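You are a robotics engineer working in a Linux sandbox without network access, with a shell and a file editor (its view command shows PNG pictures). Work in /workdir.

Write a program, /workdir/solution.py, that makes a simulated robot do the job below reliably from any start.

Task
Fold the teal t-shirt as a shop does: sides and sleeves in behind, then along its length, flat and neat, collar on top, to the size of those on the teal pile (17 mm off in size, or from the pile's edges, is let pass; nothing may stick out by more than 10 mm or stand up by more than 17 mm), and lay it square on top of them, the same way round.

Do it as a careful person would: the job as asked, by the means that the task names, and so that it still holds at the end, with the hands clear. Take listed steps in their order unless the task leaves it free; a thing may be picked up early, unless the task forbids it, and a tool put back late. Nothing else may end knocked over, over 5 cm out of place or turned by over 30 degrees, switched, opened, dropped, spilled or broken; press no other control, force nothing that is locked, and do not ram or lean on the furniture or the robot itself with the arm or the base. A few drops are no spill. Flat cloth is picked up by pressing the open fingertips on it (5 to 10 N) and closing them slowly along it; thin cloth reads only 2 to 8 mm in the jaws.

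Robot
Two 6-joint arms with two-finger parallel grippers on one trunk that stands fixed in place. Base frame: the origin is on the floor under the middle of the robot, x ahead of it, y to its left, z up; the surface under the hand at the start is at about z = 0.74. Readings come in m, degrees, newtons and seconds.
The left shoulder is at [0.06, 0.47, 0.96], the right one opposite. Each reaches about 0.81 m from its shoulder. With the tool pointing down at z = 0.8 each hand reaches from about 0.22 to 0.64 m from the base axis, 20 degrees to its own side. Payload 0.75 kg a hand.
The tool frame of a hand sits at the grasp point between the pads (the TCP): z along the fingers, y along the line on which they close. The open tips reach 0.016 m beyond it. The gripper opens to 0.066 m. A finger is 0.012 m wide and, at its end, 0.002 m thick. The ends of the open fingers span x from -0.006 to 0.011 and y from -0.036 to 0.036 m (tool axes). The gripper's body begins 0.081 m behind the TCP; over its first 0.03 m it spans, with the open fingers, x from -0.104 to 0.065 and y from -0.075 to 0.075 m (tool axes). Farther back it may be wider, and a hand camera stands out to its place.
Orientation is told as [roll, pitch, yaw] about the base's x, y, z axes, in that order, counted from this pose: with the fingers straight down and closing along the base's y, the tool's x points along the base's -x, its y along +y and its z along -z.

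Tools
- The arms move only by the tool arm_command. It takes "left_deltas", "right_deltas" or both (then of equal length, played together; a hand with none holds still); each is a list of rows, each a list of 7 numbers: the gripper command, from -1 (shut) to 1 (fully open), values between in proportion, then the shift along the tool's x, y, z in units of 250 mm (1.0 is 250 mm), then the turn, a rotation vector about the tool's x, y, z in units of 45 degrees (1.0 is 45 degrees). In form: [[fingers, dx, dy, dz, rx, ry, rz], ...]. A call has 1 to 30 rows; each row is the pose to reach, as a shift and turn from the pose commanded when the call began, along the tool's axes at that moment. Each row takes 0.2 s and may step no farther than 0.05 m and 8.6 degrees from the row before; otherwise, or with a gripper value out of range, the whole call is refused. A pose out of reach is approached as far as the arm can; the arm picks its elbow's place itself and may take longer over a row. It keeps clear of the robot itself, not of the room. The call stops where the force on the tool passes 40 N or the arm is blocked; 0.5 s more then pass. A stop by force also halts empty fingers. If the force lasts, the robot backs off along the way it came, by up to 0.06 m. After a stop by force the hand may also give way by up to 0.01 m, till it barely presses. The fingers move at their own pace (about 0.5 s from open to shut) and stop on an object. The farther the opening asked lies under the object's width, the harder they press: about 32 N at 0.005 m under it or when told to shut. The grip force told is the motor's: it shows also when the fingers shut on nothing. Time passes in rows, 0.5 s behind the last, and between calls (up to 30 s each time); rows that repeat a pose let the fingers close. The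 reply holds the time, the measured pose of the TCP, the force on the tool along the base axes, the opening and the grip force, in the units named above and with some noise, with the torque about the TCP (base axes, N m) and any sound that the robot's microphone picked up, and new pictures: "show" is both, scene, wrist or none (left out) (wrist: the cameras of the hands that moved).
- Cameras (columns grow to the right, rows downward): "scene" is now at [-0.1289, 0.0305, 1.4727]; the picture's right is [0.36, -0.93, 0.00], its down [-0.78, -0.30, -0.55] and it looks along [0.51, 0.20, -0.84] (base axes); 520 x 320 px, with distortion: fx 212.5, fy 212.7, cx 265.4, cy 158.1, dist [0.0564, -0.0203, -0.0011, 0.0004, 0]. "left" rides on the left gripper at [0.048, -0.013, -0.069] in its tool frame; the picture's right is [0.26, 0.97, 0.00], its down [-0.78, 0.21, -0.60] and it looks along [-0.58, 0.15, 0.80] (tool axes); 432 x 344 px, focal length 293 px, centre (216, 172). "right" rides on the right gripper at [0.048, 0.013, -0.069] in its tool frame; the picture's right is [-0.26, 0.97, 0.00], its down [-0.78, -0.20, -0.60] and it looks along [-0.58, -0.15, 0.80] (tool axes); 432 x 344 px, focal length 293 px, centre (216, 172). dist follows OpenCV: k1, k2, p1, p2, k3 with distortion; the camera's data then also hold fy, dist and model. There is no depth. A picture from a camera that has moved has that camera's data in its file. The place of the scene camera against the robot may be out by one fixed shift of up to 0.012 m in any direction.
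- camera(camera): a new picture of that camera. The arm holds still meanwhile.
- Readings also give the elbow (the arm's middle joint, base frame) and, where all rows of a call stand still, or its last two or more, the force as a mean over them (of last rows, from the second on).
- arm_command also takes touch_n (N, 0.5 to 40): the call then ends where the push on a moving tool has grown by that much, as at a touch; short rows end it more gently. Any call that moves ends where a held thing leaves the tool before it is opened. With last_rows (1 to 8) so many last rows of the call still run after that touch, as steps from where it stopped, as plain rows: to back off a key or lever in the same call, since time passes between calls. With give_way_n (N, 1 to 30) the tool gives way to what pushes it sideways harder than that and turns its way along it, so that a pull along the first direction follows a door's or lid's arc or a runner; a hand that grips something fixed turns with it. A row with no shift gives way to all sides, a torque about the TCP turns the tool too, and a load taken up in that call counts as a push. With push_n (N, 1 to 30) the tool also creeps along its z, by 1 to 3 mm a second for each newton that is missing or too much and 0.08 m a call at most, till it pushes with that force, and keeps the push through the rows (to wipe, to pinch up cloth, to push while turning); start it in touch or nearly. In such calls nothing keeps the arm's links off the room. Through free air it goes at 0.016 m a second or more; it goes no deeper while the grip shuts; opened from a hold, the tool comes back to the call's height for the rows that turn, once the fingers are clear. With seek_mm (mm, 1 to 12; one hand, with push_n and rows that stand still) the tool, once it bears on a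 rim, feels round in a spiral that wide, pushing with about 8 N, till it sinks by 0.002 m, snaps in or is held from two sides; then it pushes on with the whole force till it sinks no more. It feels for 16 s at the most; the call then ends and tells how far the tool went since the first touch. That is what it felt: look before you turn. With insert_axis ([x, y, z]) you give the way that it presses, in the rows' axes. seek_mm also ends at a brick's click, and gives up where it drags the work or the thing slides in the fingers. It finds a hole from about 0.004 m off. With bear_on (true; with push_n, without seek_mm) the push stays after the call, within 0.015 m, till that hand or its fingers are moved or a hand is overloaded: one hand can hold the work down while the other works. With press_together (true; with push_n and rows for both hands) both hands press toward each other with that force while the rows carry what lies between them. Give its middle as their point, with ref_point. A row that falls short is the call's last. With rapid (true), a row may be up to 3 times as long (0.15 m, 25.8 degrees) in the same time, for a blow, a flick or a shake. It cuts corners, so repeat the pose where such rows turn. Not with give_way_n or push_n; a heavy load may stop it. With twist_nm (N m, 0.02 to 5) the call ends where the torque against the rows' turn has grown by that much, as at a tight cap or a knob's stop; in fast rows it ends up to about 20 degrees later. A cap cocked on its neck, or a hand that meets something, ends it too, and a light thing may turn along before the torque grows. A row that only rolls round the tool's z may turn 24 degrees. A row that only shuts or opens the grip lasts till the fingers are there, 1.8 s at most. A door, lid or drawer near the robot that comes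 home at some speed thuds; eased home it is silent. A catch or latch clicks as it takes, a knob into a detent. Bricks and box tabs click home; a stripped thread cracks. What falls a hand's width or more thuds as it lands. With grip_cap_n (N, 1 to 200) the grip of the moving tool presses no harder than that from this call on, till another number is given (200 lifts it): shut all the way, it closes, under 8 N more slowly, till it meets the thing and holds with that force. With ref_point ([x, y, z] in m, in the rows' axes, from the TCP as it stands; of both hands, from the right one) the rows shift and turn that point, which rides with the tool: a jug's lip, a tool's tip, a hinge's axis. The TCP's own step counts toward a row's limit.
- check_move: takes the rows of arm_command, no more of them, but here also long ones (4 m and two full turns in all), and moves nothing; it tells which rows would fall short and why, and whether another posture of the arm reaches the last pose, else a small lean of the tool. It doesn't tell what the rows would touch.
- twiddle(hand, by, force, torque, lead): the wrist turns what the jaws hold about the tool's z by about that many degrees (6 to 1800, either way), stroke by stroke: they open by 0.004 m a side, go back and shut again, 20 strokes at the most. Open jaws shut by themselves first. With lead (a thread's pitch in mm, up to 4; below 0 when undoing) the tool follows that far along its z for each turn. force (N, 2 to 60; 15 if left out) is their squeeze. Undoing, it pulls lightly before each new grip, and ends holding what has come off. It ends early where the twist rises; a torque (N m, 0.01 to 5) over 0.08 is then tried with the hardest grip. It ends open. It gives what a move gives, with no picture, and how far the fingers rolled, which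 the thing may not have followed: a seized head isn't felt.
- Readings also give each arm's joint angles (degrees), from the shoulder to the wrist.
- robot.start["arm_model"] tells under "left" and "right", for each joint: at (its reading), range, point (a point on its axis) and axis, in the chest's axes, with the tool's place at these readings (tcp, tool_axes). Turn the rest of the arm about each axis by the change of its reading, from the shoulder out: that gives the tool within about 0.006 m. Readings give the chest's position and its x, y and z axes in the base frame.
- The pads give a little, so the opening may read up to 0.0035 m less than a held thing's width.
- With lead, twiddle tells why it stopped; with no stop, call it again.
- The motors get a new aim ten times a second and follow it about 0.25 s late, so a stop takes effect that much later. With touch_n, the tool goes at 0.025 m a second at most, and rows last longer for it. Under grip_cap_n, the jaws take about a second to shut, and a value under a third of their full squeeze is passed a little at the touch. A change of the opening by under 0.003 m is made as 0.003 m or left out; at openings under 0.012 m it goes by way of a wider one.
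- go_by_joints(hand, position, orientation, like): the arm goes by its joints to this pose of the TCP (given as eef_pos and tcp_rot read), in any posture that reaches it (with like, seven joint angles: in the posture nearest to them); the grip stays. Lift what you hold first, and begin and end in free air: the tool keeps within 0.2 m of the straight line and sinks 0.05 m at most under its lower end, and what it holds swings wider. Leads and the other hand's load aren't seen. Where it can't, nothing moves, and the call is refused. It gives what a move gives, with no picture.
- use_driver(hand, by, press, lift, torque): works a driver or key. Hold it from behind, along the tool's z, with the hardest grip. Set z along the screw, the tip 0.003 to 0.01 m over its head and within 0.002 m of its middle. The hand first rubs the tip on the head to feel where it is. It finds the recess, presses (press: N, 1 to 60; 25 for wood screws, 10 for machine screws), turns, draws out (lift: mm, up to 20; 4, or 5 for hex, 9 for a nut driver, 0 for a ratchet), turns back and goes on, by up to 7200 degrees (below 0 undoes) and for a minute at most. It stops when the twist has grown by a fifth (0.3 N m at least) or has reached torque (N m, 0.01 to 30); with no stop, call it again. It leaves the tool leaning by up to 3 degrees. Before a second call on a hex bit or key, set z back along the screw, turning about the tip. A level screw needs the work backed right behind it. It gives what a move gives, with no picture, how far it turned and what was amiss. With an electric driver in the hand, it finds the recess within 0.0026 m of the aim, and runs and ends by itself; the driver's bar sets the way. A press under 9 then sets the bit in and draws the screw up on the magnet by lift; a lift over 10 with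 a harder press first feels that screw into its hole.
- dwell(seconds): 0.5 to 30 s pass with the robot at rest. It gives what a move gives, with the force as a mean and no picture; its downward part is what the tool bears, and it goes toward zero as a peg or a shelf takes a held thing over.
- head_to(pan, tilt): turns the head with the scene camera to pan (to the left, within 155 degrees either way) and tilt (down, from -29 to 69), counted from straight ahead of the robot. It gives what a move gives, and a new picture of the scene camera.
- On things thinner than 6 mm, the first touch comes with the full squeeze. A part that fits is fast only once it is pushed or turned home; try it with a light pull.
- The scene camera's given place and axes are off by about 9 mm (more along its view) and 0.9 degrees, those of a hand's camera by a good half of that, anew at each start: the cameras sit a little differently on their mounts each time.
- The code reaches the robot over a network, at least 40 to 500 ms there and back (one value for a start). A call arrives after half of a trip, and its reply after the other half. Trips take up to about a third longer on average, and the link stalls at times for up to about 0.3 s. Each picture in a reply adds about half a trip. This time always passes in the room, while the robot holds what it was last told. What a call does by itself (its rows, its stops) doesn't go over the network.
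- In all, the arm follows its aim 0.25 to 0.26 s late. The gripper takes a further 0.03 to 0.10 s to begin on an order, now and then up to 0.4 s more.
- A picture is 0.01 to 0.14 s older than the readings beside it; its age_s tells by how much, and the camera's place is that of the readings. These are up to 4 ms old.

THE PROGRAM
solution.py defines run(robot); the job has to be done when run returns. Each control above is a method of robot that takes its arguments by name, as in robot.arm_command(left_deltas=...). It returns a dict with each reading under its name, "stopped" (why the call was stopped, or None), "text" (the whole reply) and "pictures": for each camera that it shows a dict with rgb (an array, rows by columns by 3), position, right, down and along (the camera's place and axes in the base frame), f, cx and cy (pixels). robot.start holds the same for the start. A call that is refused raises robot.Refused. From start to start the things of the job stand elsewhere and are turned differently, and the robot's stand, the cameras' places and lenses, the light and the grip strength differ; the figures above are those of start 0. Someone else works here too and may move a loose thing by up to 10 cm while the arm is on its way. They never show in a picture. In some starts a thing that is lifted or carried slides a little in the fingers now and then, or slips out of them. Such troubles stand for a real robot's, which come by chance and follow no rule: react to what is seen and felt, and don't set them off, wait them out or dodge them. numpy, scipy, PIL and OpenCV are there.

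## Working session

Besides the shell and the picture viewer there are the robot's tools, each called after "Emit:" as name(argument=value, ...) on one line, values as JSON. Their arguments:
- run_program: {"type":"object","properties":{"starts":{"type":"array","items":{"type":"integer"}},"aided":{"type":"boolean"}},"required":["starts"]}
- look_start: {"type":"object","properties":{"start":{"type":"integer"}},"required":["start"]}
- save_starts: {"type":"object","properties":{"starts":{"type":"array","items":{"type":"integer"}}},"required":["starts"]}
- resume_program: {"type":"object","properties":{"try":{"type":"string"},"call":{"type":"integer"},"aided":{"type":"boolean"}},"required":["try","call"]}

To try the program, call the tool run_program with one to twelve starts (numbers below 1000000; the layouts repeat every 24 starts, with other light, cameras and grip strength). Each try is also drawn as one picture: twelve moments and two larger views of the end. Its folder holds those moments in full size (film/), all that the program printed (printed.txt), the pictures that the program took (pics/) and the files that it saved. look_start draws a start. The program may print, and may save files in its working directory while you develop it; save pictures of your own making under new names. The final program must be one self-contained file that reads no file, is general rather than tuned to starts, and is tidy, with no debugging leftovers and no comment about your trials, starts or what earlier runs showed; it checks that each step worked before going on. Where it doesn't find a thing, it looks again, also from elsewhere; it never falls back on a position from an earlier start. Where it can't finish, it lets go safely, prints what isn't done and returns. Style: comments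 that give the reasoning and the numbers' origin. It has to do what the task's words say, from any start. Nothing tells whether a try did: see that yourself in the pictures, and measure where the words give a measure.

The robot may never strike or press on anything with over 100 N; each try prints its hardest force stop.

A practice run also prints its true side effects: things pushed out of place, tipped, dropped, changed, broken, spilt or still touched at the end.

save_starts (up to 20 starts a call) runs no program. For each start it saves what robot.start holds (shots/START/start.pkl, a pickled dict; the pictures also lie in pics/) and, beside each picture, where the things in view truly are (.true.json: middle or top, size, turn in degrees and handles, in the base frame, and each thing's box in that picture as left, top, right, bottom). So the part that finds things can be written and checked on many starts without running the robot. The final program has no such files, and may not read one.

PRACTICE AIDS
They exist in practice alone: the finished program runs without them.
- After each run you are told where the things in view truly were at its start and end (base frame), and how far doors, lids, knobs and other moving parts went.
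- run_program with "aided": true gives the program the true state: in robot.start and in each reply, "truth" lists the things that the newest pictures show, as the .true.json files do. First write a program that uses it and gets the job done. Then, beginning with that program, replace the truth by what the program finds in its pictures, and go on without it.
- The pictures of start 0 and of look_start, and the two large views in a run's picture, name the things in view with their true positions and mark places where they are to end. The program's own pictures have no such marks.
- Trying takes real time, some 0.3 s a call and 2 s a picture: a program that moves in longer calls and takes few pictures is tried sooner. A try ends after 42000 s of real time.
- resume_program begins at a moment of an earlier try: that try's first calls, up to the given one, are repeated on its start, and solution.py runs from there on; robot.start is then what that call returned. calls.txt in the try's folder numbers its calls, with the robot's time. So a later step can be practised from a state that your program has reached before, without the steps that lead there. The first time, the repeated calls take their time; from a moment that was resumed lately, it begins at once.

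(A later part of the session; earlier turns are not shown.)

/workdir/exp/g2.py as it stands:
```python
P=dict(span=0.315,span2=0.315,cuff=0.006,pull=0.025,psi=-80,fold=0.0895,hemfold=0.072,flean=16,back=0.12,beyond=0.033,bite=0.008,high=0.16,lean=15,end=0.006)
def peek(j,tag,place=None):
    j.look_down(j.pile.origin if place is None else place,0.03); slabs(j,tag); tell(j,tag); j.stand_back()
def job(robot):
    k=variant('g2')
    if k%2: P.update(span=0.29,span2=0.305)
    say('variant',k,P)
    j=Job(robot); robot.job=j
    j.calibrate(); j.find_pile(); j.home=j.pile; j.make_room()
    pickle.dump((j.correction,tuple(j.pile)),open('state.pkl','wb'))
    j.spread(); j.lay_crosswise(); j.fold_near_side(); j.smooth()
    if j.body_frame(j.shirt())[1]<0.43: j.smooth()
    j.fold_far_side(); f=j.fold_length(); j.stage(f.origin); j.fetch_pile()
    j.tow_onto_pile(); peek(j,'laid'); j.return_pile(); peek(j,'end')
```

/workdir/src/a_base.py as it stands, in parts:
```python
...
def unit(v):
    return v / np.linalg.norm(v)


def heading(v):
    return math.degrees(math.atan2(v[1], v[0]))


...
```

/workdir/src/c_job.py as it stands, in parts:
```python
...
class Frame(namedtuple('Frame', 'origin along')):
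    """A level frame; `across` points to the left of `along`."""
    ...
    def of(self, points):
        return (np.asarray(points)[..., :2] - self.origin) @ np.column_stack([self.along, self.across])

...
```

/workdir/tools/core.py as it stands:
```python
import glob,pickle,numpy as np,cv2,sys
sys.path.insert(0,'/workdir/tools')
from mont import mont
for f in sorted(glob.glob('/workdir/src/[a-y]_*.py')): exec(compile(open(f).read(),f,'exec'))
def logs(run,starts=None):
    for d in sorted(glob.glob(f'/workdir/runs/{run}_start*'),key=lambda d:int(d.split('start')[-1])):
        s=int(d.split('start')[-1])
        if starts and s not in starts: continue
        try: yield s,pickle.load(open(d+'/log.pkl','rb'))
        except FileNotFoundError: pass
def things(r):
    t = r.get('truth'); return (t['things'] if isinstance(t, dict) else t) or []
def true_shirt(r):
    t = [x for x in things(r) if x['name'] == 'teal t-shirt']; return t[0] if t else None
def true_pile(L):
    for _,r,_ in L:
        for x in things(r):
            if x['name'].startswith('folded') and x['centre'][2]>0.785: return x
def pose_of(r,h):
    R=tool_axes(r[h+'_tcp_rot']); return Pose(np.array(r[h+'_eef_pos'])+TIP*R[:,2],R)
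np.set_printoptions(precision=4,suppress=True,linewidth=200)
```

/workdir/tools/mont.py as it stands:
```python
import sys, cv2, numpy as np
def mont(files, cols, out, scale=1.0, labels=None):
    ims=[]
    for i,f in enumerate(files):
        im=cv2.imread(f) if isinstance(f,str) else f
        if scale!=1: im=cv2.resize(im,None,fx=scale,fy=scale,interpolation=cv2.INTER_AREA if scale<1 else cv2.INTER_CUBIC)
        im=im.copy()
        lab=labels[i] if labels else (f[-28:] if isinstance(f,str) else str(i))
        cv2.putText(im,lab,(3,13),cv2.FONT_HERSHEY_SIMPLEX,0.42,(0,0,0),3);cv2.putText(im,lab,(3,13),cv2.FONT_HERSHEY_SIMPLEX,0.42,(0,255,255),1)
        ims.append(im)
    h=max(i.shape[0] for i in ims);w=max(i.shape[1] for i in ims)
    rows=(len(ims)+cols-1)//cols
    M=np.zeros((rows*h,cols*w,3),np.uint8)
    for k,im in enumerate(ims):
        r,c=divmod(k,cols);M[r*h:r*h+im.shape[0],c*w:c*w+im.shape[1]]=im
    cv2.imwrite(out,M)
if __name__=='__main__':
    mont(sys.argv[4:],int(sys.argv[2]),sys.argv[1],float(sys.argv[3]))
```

View /workdir/v/a.png

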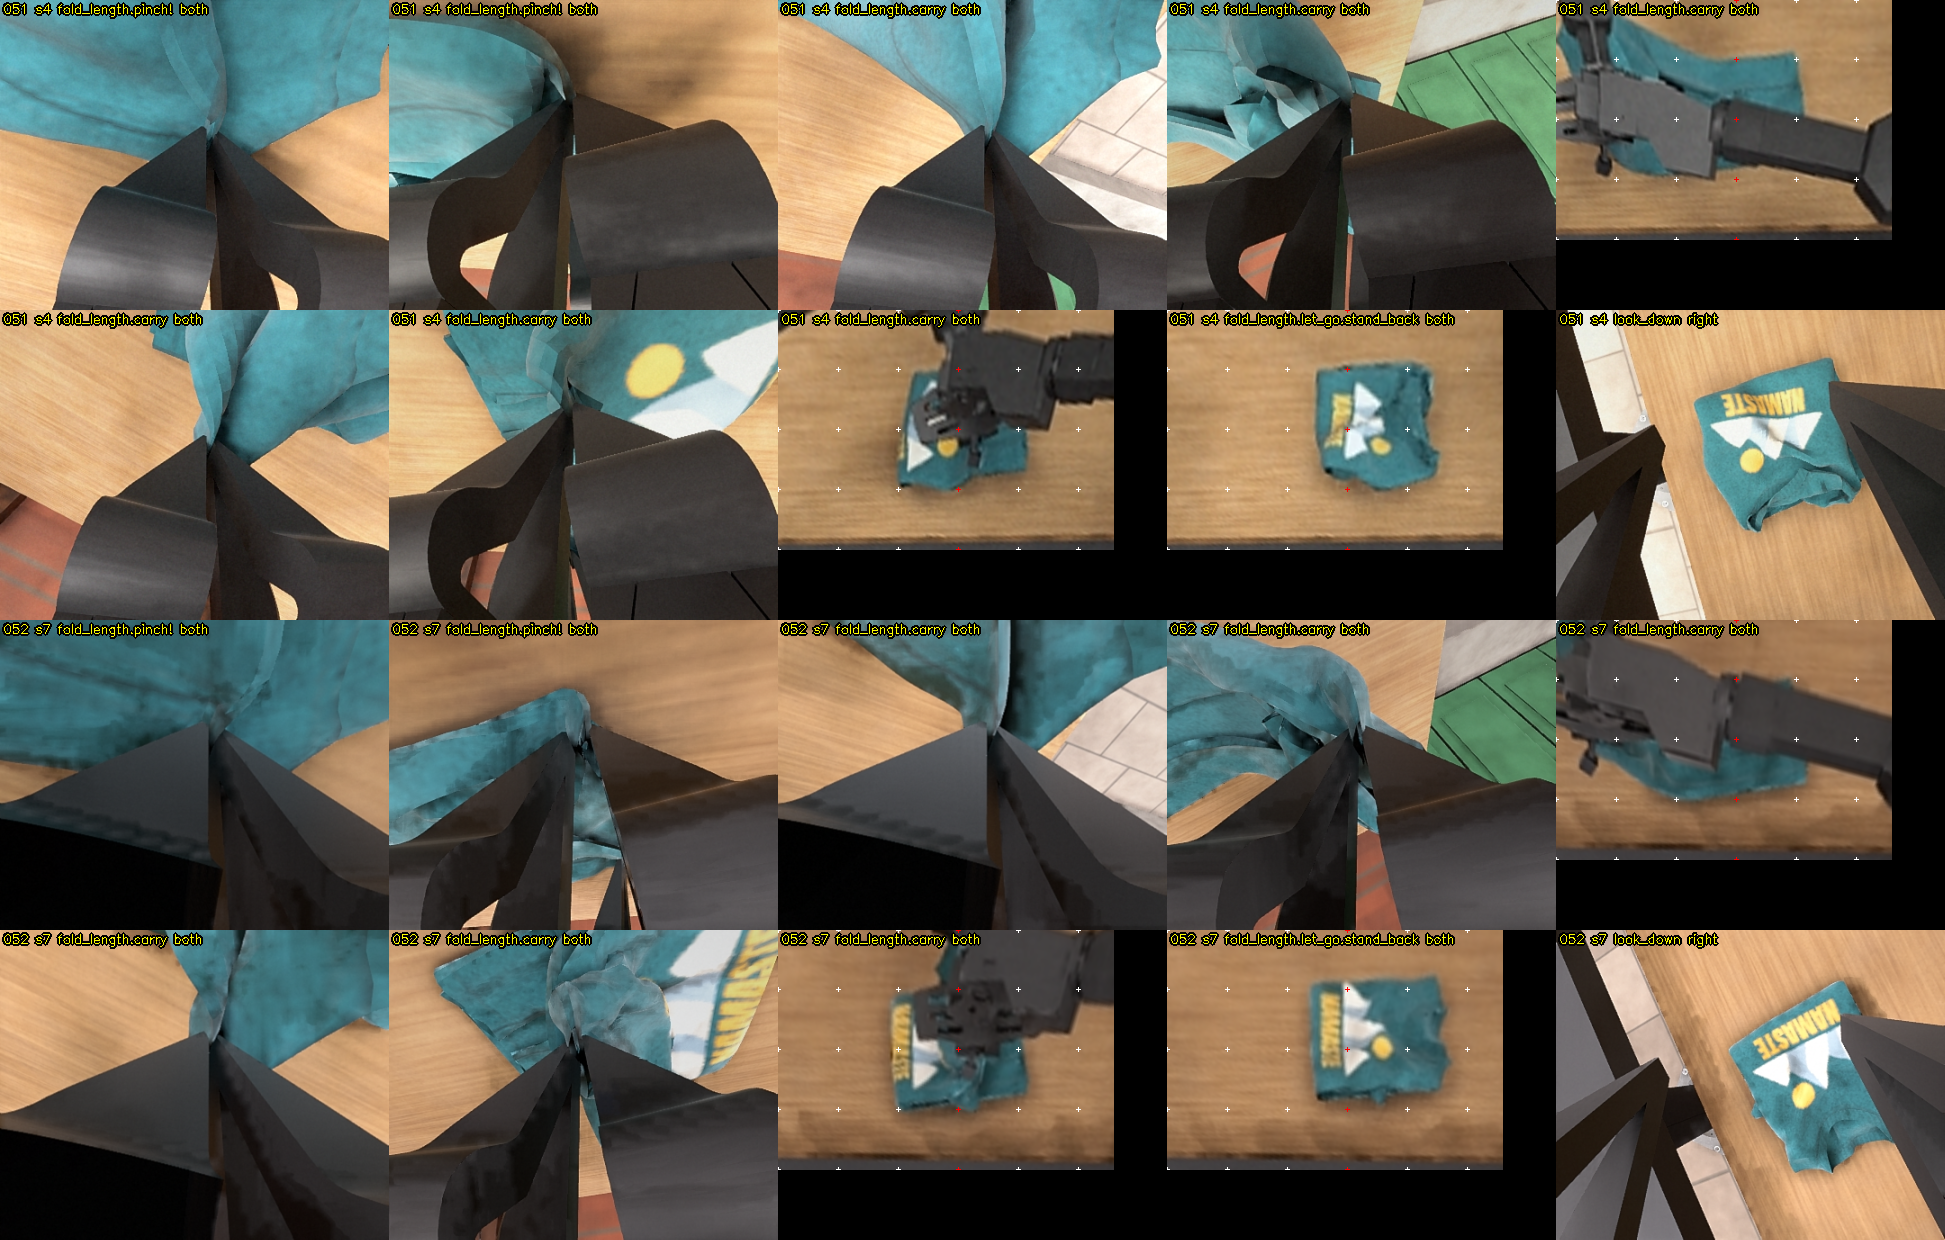

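```bash
cd /workdir && cat > tools/cuffs.py <<'E'
exec(open('tools/core.py').read())
for run in sys.argv[1:]:
  for s,L in logs(run):
    idx=[i for i,(t,r,c) in enumerate(L) if 'fold_length' in t and ('pinch!' in t or 'carry' in t or 'let_go' in t)]
    if not any('carry' in L[i][0] for i in idx): continue
    idx=[i for i in idx if 'pinch!' not in L[i][0] or 'carry' in L[i+1][0]]
    r0=L[idx[0]][1]; T=true_shirt(r0); hem=np.mean(T['own_corners'][:2],0)[:2]; mid=(pose_of(r0,'left').tip+pose_of(r0,'right').tip)/2
    al=unit(hem-mid[:2]); print(run,s,'psi',round(heading(al)))
    for i in idx:
        t,r,c=L[i]; T=true_shirt(r)
        if not T: continue
        if 'let_go' not in t: mid=(pose_of(r,'left').tip+pose_of(r,'right').tip)/2
        f=Frame(mid[:2],al); P_=np.array(T['own_corners']+[T['neck']]); q=np.round(1000*np.c_[f.of(P_),P_[:,2]-mid[2]]).astype(int)
        print('   %-28s h=%3d'%(t[16:],1000*(mid[2]-0.74)),'hemL',q[0],'hemR',q[1],'cuffR',q[2],'cuffL',q[3],'neck',q[4],'top',T['top_z'],r['left_finger_gap'],r['right_finger_gap'])
E
python3 tools/cuffs.py 051 052 024 028 | cut -c1-210
```

```text
051 4 psi -81
   pinch! both                  h=  5 hemL [399  27   8] hemR [388 -27   8] cuffR [47 32  1] cuffL [ 76 -23  32] neck [-18 -22  -1] top 0.777 0.0022 0.0022
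   carry both                   h=184 hemL [ 302   47 -170] hemR [ 288   -8 -171] cuffR [ 17  45 -48] cuffL [ 55  -2 -59] neck [-24 -25  -9] top 0.946 0.0022 0.0022
   carry both                   h=110 hemL [ 87  47 -98] hemR [ 72  -9 -98] cuffR [-44  13 -94] cuffL [ 59  38 -77] neck [-22 -27 -17] top 0.869 0.0022 0.002
   carry both                   h= 20 hemL [  9  41 -15] hemR [ -8 -11  -9] cuffR [-120   17  -14] cuffL [-14  29 -17] neck [-22 -38   5] top 0.808 0.0022 0.0022
   let_go.stand_back both       h= 20 hemL [ 11  44 -17] hemR [ -5  -9 -10] cuffR [-113   18  -14] cuffL [-12  32 -18] neck [-17 -33   5] top 0.808 0.0245 0.025
   let_go.stand_back.free left  h= 20 hemL [ -6  40 -12] hemR [-18 -11  -8] cuffR [-130   11   -9] cuffL [-29  27 -16] neck [-32 -39   4] top 0.793 0.0661 0.025
   let_go.stand_back.free go_by_joints h= 20 hemL [ -6  40 -12] hemR [-18 -11  -8] cuffR [-130   11   -9] cuffL [-29  27 -16] neck [-33 -40   4] top 0.793 0.0661 0.025
   let_go.stand_back.free right h= 20 hemL [ -6  41 -12] hemR [-18 -10  -8] cuffR [-130   11   -9] cuffL [-29  28 -16] neck [-27 -41  10] top 0.793 0.0661 0.0657
   let_go.stand_back.free go_by_joints h= 20 hemL [ -6  41 -12] hemR [-18 -10  -8] cuffR [-130   11   -9] cuffL [-29  28 -16] neck [-27 -41  11] top 0.793 0.0661 0.0657
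   let_go.stand_back both       h= 20 hemL [ -6  41 -12] hemR [-18 -10  -8] cuffR [-130   11   -9] cuffL [-29  28 -16] neck [-27 -41  11] top 0.793 0.0661 0.0657
052 7 psi -82
   pinch! both                  h=  5 hemL [389  21   5] hemR [383 -21   9] cuffR [54 25  5] cuffL [ 60 -35  26] neck [-26  -3   3] top 0.772 0.0022 0.007
   carry both                   h=191 hemL [ 285   16 -180] hemR [ 281  -22 -176] cuffR [ 10  34 -71] cuffL [ 42 -21 -57] neck [-30 -15   3] top 0.96 0.0022 0.0032
   carry both                   h=112 hemL [  84    7 -102] hemR [ 80 -30 -98] cuffR [  1 -87 -99] cuffL [ 30  63 -93] neck [-26 -15  -5] top 0.869 0.0022 0.0032
   carry both                   h= 22 hemL [  6   1 -13] hemR [  0 -36 -13] cuffR [-72 -91  -8] cuffL [-24  61 -14] neck [ -6 -12  14] top 0.783 0.0022 0.0032
   let_go.stand_back both       h= 22 hemL [ 12   3 -13] hemR [  8 -34 -11] cuffR [-70 -88  -7] cuffL [-15  62 -15] neck [ 3 -6  9] top 0.783 0.0246 0.0246
   let_go.stand_back.free left  h= 22 hemL [  2   0 -13] hemR [  1 -32 -13] cuffR [-72 -92  -8] cuffL [-30  57 -13] neck [ 9 -9 12] top 0.79 0.066 0.0246
   let_go.stand_back.free go_by_joints h= 22 hemL [  2   0 -12] hemR [  2 -32 -13] cuffR [-72 -92  -8] cuffL [-29  58 -13] neck [ 27 -11 -20] top 0.779 0.066 0.0246
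   let_go.stand_back.free right h= 22 hemL [  2   0 -12] hemR [  2 -32 -13] cuffR [-72 -92  -8] cuffL [-29  58 -13] neck [ 29 -11 -20] top 0.778 0.066 0.0658
   let_go.stand_back.free go_by_joints h= 22 hemL [  2   0 -12] hemR [  2 -32 -13] cuffR [-72 -92  -8] cuffL [-29  58 -13] neck [ 29 -11 -20] top 0.778 0.066 0.0658
   let_go.stand_back both       h= 22 hemL [  2   0 -12] hemR [  2 -32 -13] cuffR [-72 -92  -8] cuffL [-29  58 -13] neck [ 29 -11 -20] top 0.778 0.066 0.0658
024 0 psi -7
   pinch! both                  h=  3 hemL [387  44  18] hemR [361 -44  11] cuffR [50 20 17] cuffL [ 55 -26  11] neck [-24  -3  -1] top 0.771 0.0018 0.0073
   carry both                   h=223 hemL [ 255   50 -202] hemR [ 245  -39 -210] cuffR [ 15  27 -55] cuffL [ 37 -26 -56] neck [-33 -17  -3] top 0.99 0.0018 0.0039
   carry both                   h= 20 hemL [16 61 -8] hemR [  5 -26  -9] cuffR [-53  29   2] cuffL [-53  51 -11] neck [-15  -9  23] top 0.8 0.0018 0.0039
   let_go.stand_back both       h= 20 hemL [15 63 -3] hemR [  6 -26 -11] cuffR [-52  30   2] cuffL [-53  51 -11] neck [ 8 -3 22] top 0.799 0.0247 0.0255
024 1 psi 0
   pinch! both                  h=  4 hemL [369  65  -2] hemR [302 -65  11] cuffR [25 49  0] cuffL [ 40 -26  30] neck [34 10  2] top 0.774 0.0034 0.0037
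   carry both                   h=163 hemL [ 289   77 -161] hemR [ 226  -70 -148] cuffR [  5  44 -35] cuffL [ 52 -10 -52] neck [  0  14 -42] top 0.926 0.0034 0.0035
   carry both                   h= 20 hemL [ 35  94 -14] hemR [-18 -56 -16] cuffR [-32  42  -1] cuffL [-49   9 -16] neck [-38  17   5] top 0.791 0.0034 0.0035
   let_go.stand_back both       h= 20 hemL [ 35  93 -15] hemR [-23 -56 -13] cuffR [-32  45   0] cuffL [-51  10 -16] neck [-37  20   7] top 0.791 0.0248 0.0246
024 9 psi -5
   pinch! both                  h=  4 hemL [367  75   3] hemR [359 -75  15] cuffR [17 33  2] cuffL [ 61 -39  23] neck [-27  -8  -3] top 0.775 0.0025 0.0025
   carry both                   h=224 hemL [ 259  111 -214] hemR [ 255  -75 -203] cuffR [  3  31 -56] cuffL [ 34 -14 -73] neck [-30 -17  -5] top 0.985 0.0025 0.0025
   carry both                   h= 20 hemL [  1 124 -12] hemR [  2 -54  -9] cuffR [-124  -49   -6] cuffL [-74  21 -16] neck [-23 -17  14] top 0.804 0.0025 0.0025
   let_go.stand_back both       h= 20 hemL [  1 123 -13] hemR [  2 -54 -13] cuffR [-125  -50   -7] cuffL [-74  21 -16] neck [23 -7 -5] top 0.803 0.0255 0.0255
024 10 psi -14
   pinch! both                  h=  2 hemL [378  38  16] hemR [380 -38  15] cuffR [53 27 10] cuffL [ 42 -37  14] neck [-19 -16   5] top 0.769 0.0034 0.0041
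   carry both                   h=222 hemL [ 245   36 -204] hemR [ 257  -32 -205] cuffR [ 19  33 -60] cuffL [ 36 -29 -46] neck [-13 -15   5] top 0.978 0.0032 0.002
   carry both                   h= 19 hemL [ 4 15 -3] hemR [ 14 -51  -1] cuffR [-124  -37   -1] cuffL [-51 -30 -14] neck [-12 -15  17] top 0.802 0.0032 0.002
   let_go.stand_back both       h= 19 hemL [ 5 16 -6] hemR [ 15 -49  -3] cuffR [-125  -36    0] cuffL [-50 -30 -14] neck [ 18 -12  13] top 0.8 0.0252 0.025
024 15 psi -8
   pinch! both                  h=  2 hemL [384  41  12] hemR [365 -41  12] cuffR [46 25 18] cuffL [ 49 -30  21] neck [-22  10   5] top 0.773 0.003 0.0033
   carry both                   h=161 hemL [ 302   58 -146] hemR [ 302  -22 -146] cuffR [ 24  26 -42] cuffL [ 45 -29 -36] neck [-24   9  -1] top 0.92 0.0027 0.0033
   carry both                   h= 21 hemL [20 52 -5] hemR [ 23 -25  -8] cuffR [-48 -59 -13] cuffL [-87  57 -12] neck [-14   9  18] top 0.788 0.0027 0.0033
   let_go.stand_back both       h= 21 hemL [19 51 -5] hemR [ 23 -23 -11] cuffR [-50 -58 -12] cuffL [-88  57 -12] neck [-3 15 15] top 0.788 0.0249 0.0252
028 0 psi -16
   pinch! both                  h=  2 hemL [399  45  17] hemR [374 -45  12] cuffR [40 -9 11] cuffL [ 70 -38  27] neck [-22 -17  -1] top 0.775 0.0021 0.0029
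   carry both                   h=223 hemL [ 268   59 -200] hemR [ 235  -43 -207] cuffR [ 10  -1 -41] cuffL [ 44 -20 -68] neck [-33 -19   5] top 0.989 0.0021 0.0026
   carry both                   h=225 hemL [ 271   62 -204] hemR [ 236  -39 -210] cuffR [  7   0 -48] cuffL [ 48 -10 -66] neck [-26 -25   3] top 0.989 0.0021 0.0026
028 1 psi -12
   pinch! left                  h=  0 hemL [397  39  20] hemR [376 -39  17] cuffR [61 22  5] cuffL [ 72 -26  35] neck [-10   5   2] top 0.775 0.0022 0.0019
   carry both                   h=223 hemL [ 268   55 -203] hemR [ 248  -31 -206] cuffR [ 27  26 -76] cuffL [  71  -28 -109] neck [ 2  6 10] top 0.977 0.0022 0.0019
   carry both                   h= 22 hemL [66 62 -2] hemR [ 49 -21  -6] cuffR [-101   -2   -8] cuffL [-64  48 -14] neck [ 3  7 11] top 0.8 0.0022 0.0019
   let_go.stand_back both       h= 22 hemL [66 63 -2] hemR [ 48 -22  -5] cuffR [-103   -2   -5] cuffL [-64  48 -13] neck [ 17   6 -12] top 0.796 0.0659 0.0659
028 2 psi -10
   pinch! left                  h=  6 hemL [418  45  12] hemR [317 -45   9] cuffR [-6 -4 -2] cuffL [173   5  26] neck [11 48 -2] top 0.793 0.0013 0.0021
   carry both                   h=221 hemL [ 308   55 -206] hemR [ 204  -43 -206] cuffR [-23  -6  -4] cuffL [  99   37 -190] neck [ 9 55 -3] top 0.973 0.0012 0.0021
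   carry both                   h= 19 hemL [ 50  71 -18] hemR [-63 -37 -11] cuffR [-41 -34 -16] cuffL [-119   59  -15] neck [16 46 -6] top 0.797 0.0012 0.0019
   let_go.stand_back both       h= 19 hemL [ 53  69 -18] hemR [-62 -38 -10] cuffR [-40 -36 -16] cuffL [-117   60  -15] neck [23 43 -4] top 0.795 0.066 0.0634
028 4 psi -7
   pinch! left                  h=  4 hemL [405  41  23] hemR [377 -41   5] cuffR [48 41  4] cuffL [80 -7 22] neck [-15  -4  -2] top 0.773 0.002 0.0065
   carry both                   h=222 hemL [ 277   56 -207] hemR [ 252  -45 -213] cuffR [ 40  29 -59] cuffL [  66    6 -129] neck [-6 -4 -6] top 0.977 0.002 0.0043
   carry both                   h= 24 hemL [  7  92 -14] hemR [ -8 -19 -17] cuffR [-44 -12 -17] cuffL [-105  110  -13] neck [-12  -2   0] top 0.791 0.002 0.0041
   let_go.stand_back both       h= 24 hemL [  7  92 -10] hemR [ -9 -18 -16] cuffR [-46 -11 -16] cuffL [-106  110  -14] neck [-8 -3  8] top 0.789 0.0637 0.0661
028 7 psi -9
   pinch! left                  h=  4 hemL [392  46  16] hemR [365 -46  13] cuffR [42 10  1] cuffL [ 58 -20  18] neck [-19  -9   8] top 0.772 0.0062 0.0036
   carry both                   h=223 hemL [ 261   58 -206] hemR [ 236  -46 -206] cuffR [ 18  12 -44] cuffL [ 59  -5 -57] neck [-13  -6   7] top 0.977 0.0032 0.0036
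   carry both                   h= 21 hemL [24 68 -6] hemR [ -8 -29 -14] cuffR [-114  -35   -6] cuffL [-45  47 -18] neck [-15  -6  12] top 0.803 0.0032 0.0036
   let_go.stand_back both       h= 21 hemL [23 67 -7] hemR [ -9 -29 -13] cuffR [-114  -35   -6] cuffL [-48  46 -18] neck [ 41  -3 -20] top 0.802 0.066 0.066
028 8 psi -19
   pinch! both                  h=  4 hemL [380  33   5] hemR [382 -33  10] cuffR [39 30  0] cuffL [ 46 -20  19] neck [-25  -5  -3] top 0.767 0.003 0.0033
   carry both                   h=222 hemL [ 250   13 -212] hemR [ 252  -49 -208] cuffR [ -3  21 -48] cuffL [ 27 -15 -56] neck [-33   0  -4] top 0.985 0.003 0.0033
   carry both                   h= 25 hemL [  7  15 -16] hemR [  7 -49 -12] cuffR [-28 -10 -21] cuffL [-58  63 -18] neck [ 4  0 -6] top 0.806 0.003 0.0033
   let_go.stand_back both       h= 25 hemL [  8  15 -17] hemR [  7 -48 -16] cuffR [-30  -9 -21] cuffL [-60  63 -18] neck [  9   6 -10] top 0.795 0.0657 0.066
028 9 psi -11
   pinch! both                  h=  5 hemL [367  23  14] hemR [331 -23  13] cuffR [37 29  3] cuffL [32 11 31] neck [13 18  2] top 0.776 0.0025 0.0034
   carry both                   h=224 hemL [ 229   26 -207] hemR [ 197  -45 -208] cuffR [  1  21 -48] cuffL [ 36  16 -55] neck [-21  13 -31] top 0.981 0.0025 0.0034
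   carry both                   h= 22 hemL [ 1 34 -8] hemR [-26 -36 -15] cuffR [-11  10 -13] cuffL [-50  56 -15] neck [-15  11  16] top 0.791 0.0025 0.0034
   let_go.stand_back both       h= 22 hemL [ 1 35 -8] hemR [-28 -36 -14] cuffR [-12  10 -13] cuffL [-51  56 -14] neck [-8 14 12] top 0.787 0.0661 0.0661
028 10 psi -17
   pinch! both                  h=  3 hemL [388  39  11] hemR [380 -39  13] cuffR [54 48  2] cuffL [ 62 -35  21] neck [-28  -5  -1] top 0.769 0.0019 0.0022
   carry both                   h=222 hemL [ 259   20 -210] hemR [ 253  -63 -208] cuffR [-12  33 -81] cuffL [ 35 -30 -83] neck [-48 -29 -13] top 0.979 0.0015 0.002
   carry both                   h=223 hemL [ 268   20 -211] hemR [ 262  -62 -209] cuffR [-10  30 -82] cuffL [ 40 -26 -83] neck [-42 -35 -15] top 0.98 0.0015 0.002
028 12 psi -14
   pinch! both                  h=  1 hemL [402  63   3] hemR [319 -63  15] cuffR [5 9 2] cuffL [170  -2  23] neck [-17  38   0] top 0.787 0.0016 0.0021
   carry both                   h=218 hemL [ 288   75 -214] hemR [ 205  -64 -201] cuffR [-41  11 -30] cuffL [  58  -13 -149] neck [-44  46 -14] top 0.972 0.0016 0.0021
   carry both                   h=220 hemL [ 299   75 -217] hemR [ 213  -63 -204] cuffR [-35   9 -40] cuffL [  62  -10 -146] neck [-49  41 -17] top 0.973 0.0016 0.0021
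028 13 psi -10
   pinch! both                  h=  3 hemL [404  46  17] hemR [368 -46   7] cuffR [45 31 19] cuffL [ 71 -38  26] neck [-29  11  -1] top 0.77 0.0017 0.0033
   carry both                   h=223 hemL [ 278   51 -207] hemR [ 248  -66 -212] cuffR [ -2  29 -63] cuffL [  50  -19 -101] neck [-46 -13 -10] top 0.986 0.0016 0.0033
   carry both                   h= 23 hemL [69 72 -9] hemR [ 39 -47 -12] cuffR [-68  11  -9] cuffL [-92  89  -8] neck [ -3 -12  18] top 0.798 0.0015 0.0032
   let_go.stand_back both       h= 23 hemL [70 72 -9] hemR [ 40 -47 -12] cuffR [-69  12 -12] cuffL [-93  89  -8] neck [ -4   6 -17] top 0.784 0.066 0.066
```

```bash
cd /workdir && ls && wc -l src/*.py exp/g2.py exp/k2.py && cat src/a_base.py
```

```text
__pycache__
build.sh
exp
log.txt
pics
runs
shots
solution.py
src
start0
tools
v
  198 src/a_base.py
  155 src/b_vision.py
  507 src/c_job.py
   72 src/z_dev.py
   14 exp/g2.py
   38 exp/k2.py
  984 total
"""Folds the teal t-shirt and lays it on the teal pile."""
import math
from collections import namedtuple

import cv2
import numpy as np
from scipy.optimize import least_squares
from scipy.spatial.transform import Rotation
from scipy.stats import siegelslopes

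HANDS = ('left', 'right')
SIDE = {'left': 1, 'right': -1}
SHOULDER = {hand: np.array([0.06, 0.47 * SIDE[hand], 0.96]) for hand in HANDS}
TABLE = 0.74
TIP = 0.016          # the fingertips reach this far beyond the TCP
OPEN = 0.066
UP = np.array([0.0, 0.0, 1.0])

# Where a hand is to be: its fingertips, its tool axes and its opening (None keeps it).
Pose = namedtuple('Pose', 'tip axes gap', defaults=[None])


class Trouble(Exception):
    """A step did not work."""


# ---------------------------------------------------------------- geometry

def unit(v):
    return v / np.linalg.norm(v)


def heading(v):
    return math.degrees(math.atan2(v[1], v[0]))


def direction(degrees):
    return np.array([math.cos(math.radians(degrees)), math.sin(math.radians(degrees))])


def left_of(v):
    return np.array([-v[1], v[0]])


def wrap(degrees):
    return (degrees + 180) % 360 - 180


def over(xy, height):
    """The point at this height over the table."""
    return np.array([xy[0], xy[1], TABLE + height])


def tool_axes(roll_pitch_yaw):
    return Rotation.from_euler('xyz', roll_pitch_yaw, degrees=True).as_matrix() @ np.diag([-1.0, 1.0, -1.0])


def leaned(axes, toward, degrees):
    """The same tool with its wrist leaning toward a level direction."""
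    return Rotation.from_rotvec(np.append(left_of(toward), 0) * math.radians(degrees)).as_matrix() @ axes


def pitched(yaw, degrees=0.0):
    """Fingers pointing down and this far ahead; the two fingertips stay level."""
    return leaned(tool_axes([0, 0, yaw]), -direction(yaw), degrees)


def bearing(hand, point):
    return heading(np.asarray(point)[:2] - SHOULDER[hand][:2])


def posture(hand, tip, axes):
    """The span from shoulder to wrist (m), the shoulder's dip, the wrist's bend and the last joint's twist.

    From the arm model: the wrist lies 0.2 m behind the TCP, the upper arm is 0.306 m long and
    cranked by 11.3 degrees, and the forearm is 0.3 m long.
    """
    wrist = tip - (0.2 + TIP) * axes[:, 2] - SHOULDER[hand]
    span = np.linalg.norm(wrist)
    dip = math.acos(wrist[2] / span) - math.acos(min(1.0, (0.3058 ** 2 + span ** 2 - 0.3 ** 2) / (2 * 0.3058 * span)))
    forearm = unit(wrist - 0.3058 * np.append(math.sin(dip) * unit(wrist[:2]), math.cos(dip)))
    hinge = np.cross(forearm, axes[:, 2])
    return (span, math.degrees(dip) - 11.3, math.degrees(math.acos(np.clip(forearm @ axes[:, 2], -1, 1))),
            math.degrees(math.atan2(hinge @ axes[:, 0], hinge @ axes[:, 1])))


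def twist(hand, pose):
    return posture(hand, pose.tip, pose.axes)[3]


def slack(hand, tip, axes):
    """How far a pose is inside the arm's reach (m; a degree at a joint counts as a millimetre).

    The shoulder dips by 70 degrees and the wrist bends by 126; 3 degrees of each are kept in hand.
    """
    span, dip, bend, _ = posture(hand, tip, axes)
    return min(0.6 - span, 0.001 * (67 - dip), 0.001 * (123 - bend))


def reaching(hand, tip, axes, least=0.0, gap=None):
    """The pose with the least lean toward the hand's shoulder that is within reach."""
    tip = np.asarray(tip, float)
    back = -direction(bearing(hand, tip))
    # Of the poses that reach, max takes the first.
    return max((Pose(tip, leaned(axes, back, lean), gap) for lean in np.arange(least, 80, 2.0)),
               key=lambda pose: min(slack(hand, tip, pose.axes), 0.004))


def level(hand, tip, yaw, least=0.0):
    """Tool axes that reach with the least pitch, so that both fingertips touch down together."""
    sign = 1 if abs(wrap(bearing(hand, tip) - yaw)) <= 90 else -1
    # Pressing aims some 15 mm beyond the table; of the pitches that reach there, max takes the first.
    return max((pitched(yaw, sign * pitch) for pitch in np.arange(least, 52, 2.0)),
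               key=lambda axes: min(slack(hand, tip + 0.015 * axes[:, 2], axes), 0.002))


# ---------------------------------------------------------------- motion

class Arms:
    """Moves the hands along lines between poses and keeps the newest readings."""

    def __init__(self, robot):
        self.robot = robot
        self.reading = robot.start
        self.aim = {hand: self.pose(hand)._replace(gap=OPEN) for hand in HANDS}

    def pose(self, hand):
        axes = tool_axes(self.reading[hand + '_tcp_rot'])
        return Pose(np.array(self.reading[hand + '_eef_pos']) + TIP * axes[:, 2], axes)

    def tip(self, hand):
        return self.pose(hand).tip

    def holds(self, hand):
        """Shut on nothing the jaws read 0; cloth reads from 1 mm, a big wad still under 20 mm."""
        return 0.0008 < self.reading[hand + '_finger_gap'] < 0.02

    def move(self, *stations, step=0.048, turn=8.4, **options):
        """Goes through the stations, each {hand: Pose}, by at most step (m) and turn (degrees) a row."""
        hands = list(stations[0])
        rows = {hand: [self.aim[hand]] for hand in hands}
        for station in stations:
            legs = {hand: self._leg(hand, rows[hand][-1], station[hand]) for hand in hands}
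            count = max(1, *(math.ceil(max(length / step, angle / turn)) for length, angle, _ in legs.values()))
            for hand in hands:
                rows[hand] += [legs[hand][2](i / count) for i in range(1, count + 1)]
        show = options.pop('show', 'none')
        total = len(rows[hands[0]]) - 1
        # A call takes 30 rows; the fast turns of free moves are kept under half a turn a call.
        most = 30 if 'push_n' in options else 21
        for first in range(0, total, most):
            last = min(first + most, total)
            deltas = {hand + '_deltas': [self._row(rows[hand][first], pose) for pose in rows[hand][first + 1:last + 1]]
                      for hand in hands}
            self.reading = self.robot.arm_command(**deltas, **options, show=show if last == total else 'none')
            cut_short = self.reading['stopped'] or 'out of reach' in self.reading['text']
            for hand in hands:
                self.aim[hand] = rows[hand][last]
                if cut_short or 'push_n' in options:
                    # Such a call ends elsewhere than its rows say, and the next one counts from there.
                    self.aim[hand] = self.pose(hand)._replace(gap=self.aim[hand].gap)
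            if cut_short:
                return False
        return True

    def free(self, hand, pose):
        """Gets a hand that was stopped back to a pose in free air: up and open first, then by its joints."""
        stuck = self.pose(hand)
        self.move({hand: Pose(stuck.tip - 0.03 * stuck.axes[:, 2] + 0.08 * UP, stuck.axes, OPEN)})
        angles = Rotation.from_matrix(pose.axes @ np.diag([-1.0, 1.0, -1.0])).as_euler('xyz', degrees=True)
        self.reading = self.robot.go_by_joints(hand=hand, position=(pose.tip - TIP * pose.axes[:, 2]).tolist(),
                                               orientation=angles.tolist(), like=[0, 0, 0, 90, 0, 60, 0])
        self.aim[hand] = pose
        if self.reading['stopped']:
            raise Trouble('a hand is stuck')

    @staticmethod
    def _leg(hand, start, end):
        """Length, turn and course of the straight way of the TCP between two poses."""
        begin = start.tip - TIP * start.axes[:, 2]
        shift = end.tip - TIP * end.axes[:, 2] - begin
        spin = Rotation.from_matrix(start.axes.T @ end.axes).as_rotvec()
        turn = twist(hand, start) - twist(hand, end) + bearing(hand, end.tip) - bearing(hand, start.tip)
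        if abs(turn) > 120 and turn * (start.axes @ spin)[2] < 0:
            spin *= 1 - 2 * math.pi / np.linalg.norm(spin)      # the short way round would pass the joint's end
        opening = 0.0 if end.gap is None else end.gap - start.gap

        def at(share):
            axes = start.axes @ Rotation.from_rotvec(spin * share).as_matrix()
            return Pose(begin + shift * share + TIP * axes[:, 2], axes, start.gap + opening * share)
        return np.linalg.norm(shift), math.degrees(np.linalg.norm(spin)), at

    @staticmethod
    def _row(origin, pose):
        shift = origin.axes.T @ (pose.tip - origin.tip - TIP * (pose.axes - origin.axes)[:, 2])
        spin = Rotation.from_matrix(origin.axes.T @ pose.axes).as_rotvec(degrees=True)
        return [float(v) for v in (np.clip(2 * pose.gap / OPEN - 1, -1, 1), *(shift / 0.25), *(spin / 45))]
```

```bash
cd /workdir && cat src/b_vision.py
```

```text
# ---------------------------------------------------------------- pictures

class View:
    """A picture with its camera, corrected by a turn and a shift in the camera's own axes."""

    def __init__(self, picture, correction=np.zeros(6)):
        self.picture = picture
        self.rgb = np.asarray(picture['rgb'], np.float32)
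        axes = np.column_stack([picture['right'], picture['down'], picture['along']])
        self.eye = np.array(picture['position']) + axes @ correction[3:]
        self.axes = axes @ Rotation.from_rotvec(correction[:3]).as_matrix()

    def pixels(self, points):
        p = self.picture
        local = (points - self.eye) @ self.axes
        depth = np.maximum(local[..., 2], 1e-3)
        x, y = np.clip(local[..., 0] / depth, -2, 2), np.clip(local[..., 1] / depth, -2, 2)
        k1, k2, p1, p2, k3 = p.get('dist', (0, 0, 0, 0, 0))
        r2 = x * x + y * y
        radial = np.maximum(1 + r2 * (k1 + r2 * (k2 + r2 * k3)), 0.8)
        u = x * radial + 2 * p1 * x * y + p2 * (r2 + 2 * x * x)
        v = y * radial + 2 * p2 * x * y + p1 * (r2 + 2 * y * y)
        return np.stack([u * p['f'] + p['cx'], v * p.get('fy', p['f']) + p['cy']], -1)

    def colours(self, grid, height):
        """The picture laid out on a grid of (x, y) places at this height; black where it ends."""
        points = np.concatenate([grid, np.full(grid.shape[:2] + (1,), TABLE + height)], -1)
        at = self.pixels(points).astype(np.float32)
        return cv2.remap(self.rgb, at[..., 0], at[..., 1], cv2.INTER_LINEAR)

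    def patches(self, grid, height, without=None):
        """The outlines of the teal patches on a grid, as (x, y) points, largest first.

        What the solid with the corners `without` covers in the picture is left out.
        """
        cell = grid[1, 0, 0] - grid[0, 0, 0]
        teal = tealness(self.colours(grid, height))
        if without is not None:
            rays = without - self.eye
            cover = self.eye[:2] + rays[:, :2] * ((TABLE + height - self.eye[2]) / rays[:, 2:])
            cells = np.round((cover - grid[0, 0]) / cell).astype(np.int32)[:, ::-1]
            cv2.fillConvexPoly(teal, cv2.convexHull(np.ascontiguousarray(cells)), -1.0)
        sure = cv2.morphologyEx((teal > 0.07).astype(np.uint8), cv2.MORPH_OPEN, np.ones((3, 3)))
        # The edge lies half way from wood to cloth; the grey robot does too, so only next to sure cloth.
        mask = (cv2.dilate(sure, np.ones((5, 5))) > 0) & (teal > -0.03)
        contours, _ = cv2.findContours(mask.astype(np.uint8), cv2.RETR_EXTERNAL, cv2.CHAIN_APPROX_NONE)
        contours = sorted(contours, key=cv2.contourArea, reverse=True)
        return [grid[c[:, 0, 1], c[:, 0, 0]] for c in contours if cv2.contourArea(c) * cell ** 2 > 1e-4]


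def grid_round(centre, reach, cell):
    """Places (x, y) in rows and columns, out to reach on each side of centre."""
    xs, ys = (np.arange(c - r, c + r, cell) for c, r in zip(centre, np.broadcast_to(reach, 2)))
    return np.stack(np.meshgrid(xs, ys, indexing='ij'), -1)


def tealness(rgb):
    """About +0.2 on the cloth, -0.25 on wood and 0 on the robot, in light and in shadow."""
    return (np.minimum(rgb[..., 1], rgb[..., 2]) - rgb[..., 0]) / (rgb.sum(-1) + 10)


def area(outline):
    return cv2.contourArea(cv2.convexHull(outline.astype(np.float32)))


def farthest(points, way, band=0.002):
    """The middle of the points that lie farthest along a direction."""
    along = points @ way
    return points[along >= along.max() - band].mean(0)


def edge(outline, outward, middle, reach):
    """A point on the outline's straight edge and its normal, from the stretch within reach of middle."""
    along = left_of(outward)
    places = (outline - middle) @ along
    rim = [farthest(outline[near], outward, 0.001) for near in
           (np.abs(places - place) < 0.003 for place in np.arange(-reach, reach, 0.005)) if near.any()]
    if len(rim) < 8:
        raise Trouble('an edge of the shirt is not in view')
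    x, y = ((np.array(rim) - middle) @ np.column_stack([along, outward])).T
    slope, offset = siegelslopes(y, x)          # by medians first, so a hand before the edge does no harm
    close = np.abs(y - offset - slope * x) <= max(0.005, np.median(np.abs(y - offset - slope * x)))
    slope, offset = np.polyfit(x[close], y[close], 1)
    return middle + offset * outward, unit(outward - slope * along)


def white_hills(view, outline, height):
    """The places (4 mm2 each) of each print of white hills, 55 cm2 in size, that lies within an outline."""
    grid = grid_round((outline.min(0) + outline.max(0)) / 2, np.ptp(outline, axis=0) / 2 + 0.05, 0.002)
    inside = np.zeros(grid.shape[:2], np.uint8)
    cells = np.round((outline - grid[0, 0]) / 0.002).astype(np.int32)[:, ::-1]
    cv2.fillConvexPoly(inside, cv2.convexHull(np.ascontiguousarray(cells)), 1)
    rgb = view.colours(grid, height)
    # In blue light the white is twice as bright as the cloth, the wood and the print's yellow.
    cloth, white = np.percentile(rgb[inside > 0, 2], (50, 97))
    _, labels = cv2.connectedComponents((rgb[..., 2] > (cloth + white) / 2).astype(np.uint8))
    sizes = np.bincount(labels[inside > 0])
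    found = [grid[(labels == label) & (tealness(rgb) < 0.09)] for label in np.flatnonzero(sizes > 600) if label]
    return [hills for hills in found if 800 < len(hills) < 2000]


def visible_tip(pose):
    """The last 5 mm of the fingers are too thin for the scene camera; their middle lies at tool x = 2.5 mm."""
    return pose.tip + pose.axes @ np.array([0.0025, 0.0, -0.005])


def fingertip_pixel(view, empty, pose):
    """Where the shut fingers end in a scene picture, or None; empty is that picture without the hands."""
    expected, behind = view.pixels(np.array([visible_tip(pose), pose.tip - 0.03 * pose.axes[:, 2]]))
    pointing = unit(expected - behind)
    offsets = np.stack(np.meshgrid(*[np.arange(-16, 16, 0.2)] * 2), -1)
    at = (expected + offsets).astype(np.float32)
    now, before = (cv2.remap(v.rgb, at[..., 0], at[..., 1], cv2.INTER_LINEAR) for v in (view, empty))
    if np.mean(tealness(before) < -0.05) < 0.9:
        return None
    ratio = now[..., 0] / (before[..., 0] + 1)
    # Half way from the wood's brightness to the black fingers'.
    dark = ratio < (np.percentile(ratio, 75) + np.percentile(ratio, 3)) / 2
    count, labels, stats, _ = cv2.connectedComponentsWithStats(dark.astype(np.uint8))
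    if count < 2 or np.percentile(ratio, 3) > 0.55:
        return None
    end = farthest(offsets[labels == 1 + np.argmax(stats[1:, cv2.CC_STAT_AREA])], pointing, 0.8)
    return expected + end if np.abs(end).max() < 13 else None


def scene_correction(picture, tips, pixels):
    """The camera's turn and shift that bring the fingertips to their pixels.

    The residuals are weighed by what is stated of them: the arms read to about a pixel, and the
    camera is off by about 0.9 degrees and, with its fixed shift, by about 12 mm.
    """
    spread = np.array([math.radians(0.7)] * 3 + [0.009] * 3)

    def residuals(scaled):
        return np.append(View(picture, scaled * spread).pixels(tips) - pixels, scaled)
    return least_squares(residuals, np.zeros(6), loss='soft_l1', f_scale=2.0).x * spread


def wrist_correction(pictures, pose):
    """The hand camera's shift across its view that puts the shut fingertips at their peak in its pictures."""
    # The fingers ride with the camera, so they alone are dark in every picture.
    bright = cv2.GaussianBlur(np.max([np.asarray(p['rgb'], np.float32).max(-1) for p in pictures], 0), (0, 0), 1.0)
    view = View(pictures[-1])
    peak = pose.tip + 0.0085 * pose.axes[:, 0]      # the corner of the fingers' end that faces the camera
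    expected = view.pixels(peak)
    u, v = np.round(expected).astype(int)
    window = bright[v - 60:v + 70, u - 70:u + 70].astype(np.uint8)
    dark = cv2.threshold(window, 0, 1, cv2.THRESH_BINARY_INV | cv2.THRESH_OTSU)[1]
    _, labels, stats, _ = cv2.connectedComponentsWithStats(dark)
    rows, columns = np.nonzero(labels == 1 + np.argmax(stats[1:, cv2.CC_STAT_AREA]))
    found = farthest(np.column_stack([columns + u - 70, rows + v - 60]), np.array([0, -1]), 2)
    depth = (peak - view.eye) @ view.axes[:, 2]
    return np.array([0, 0, 0, *((expected - found) * depth / view.picture['f']), 0])
```

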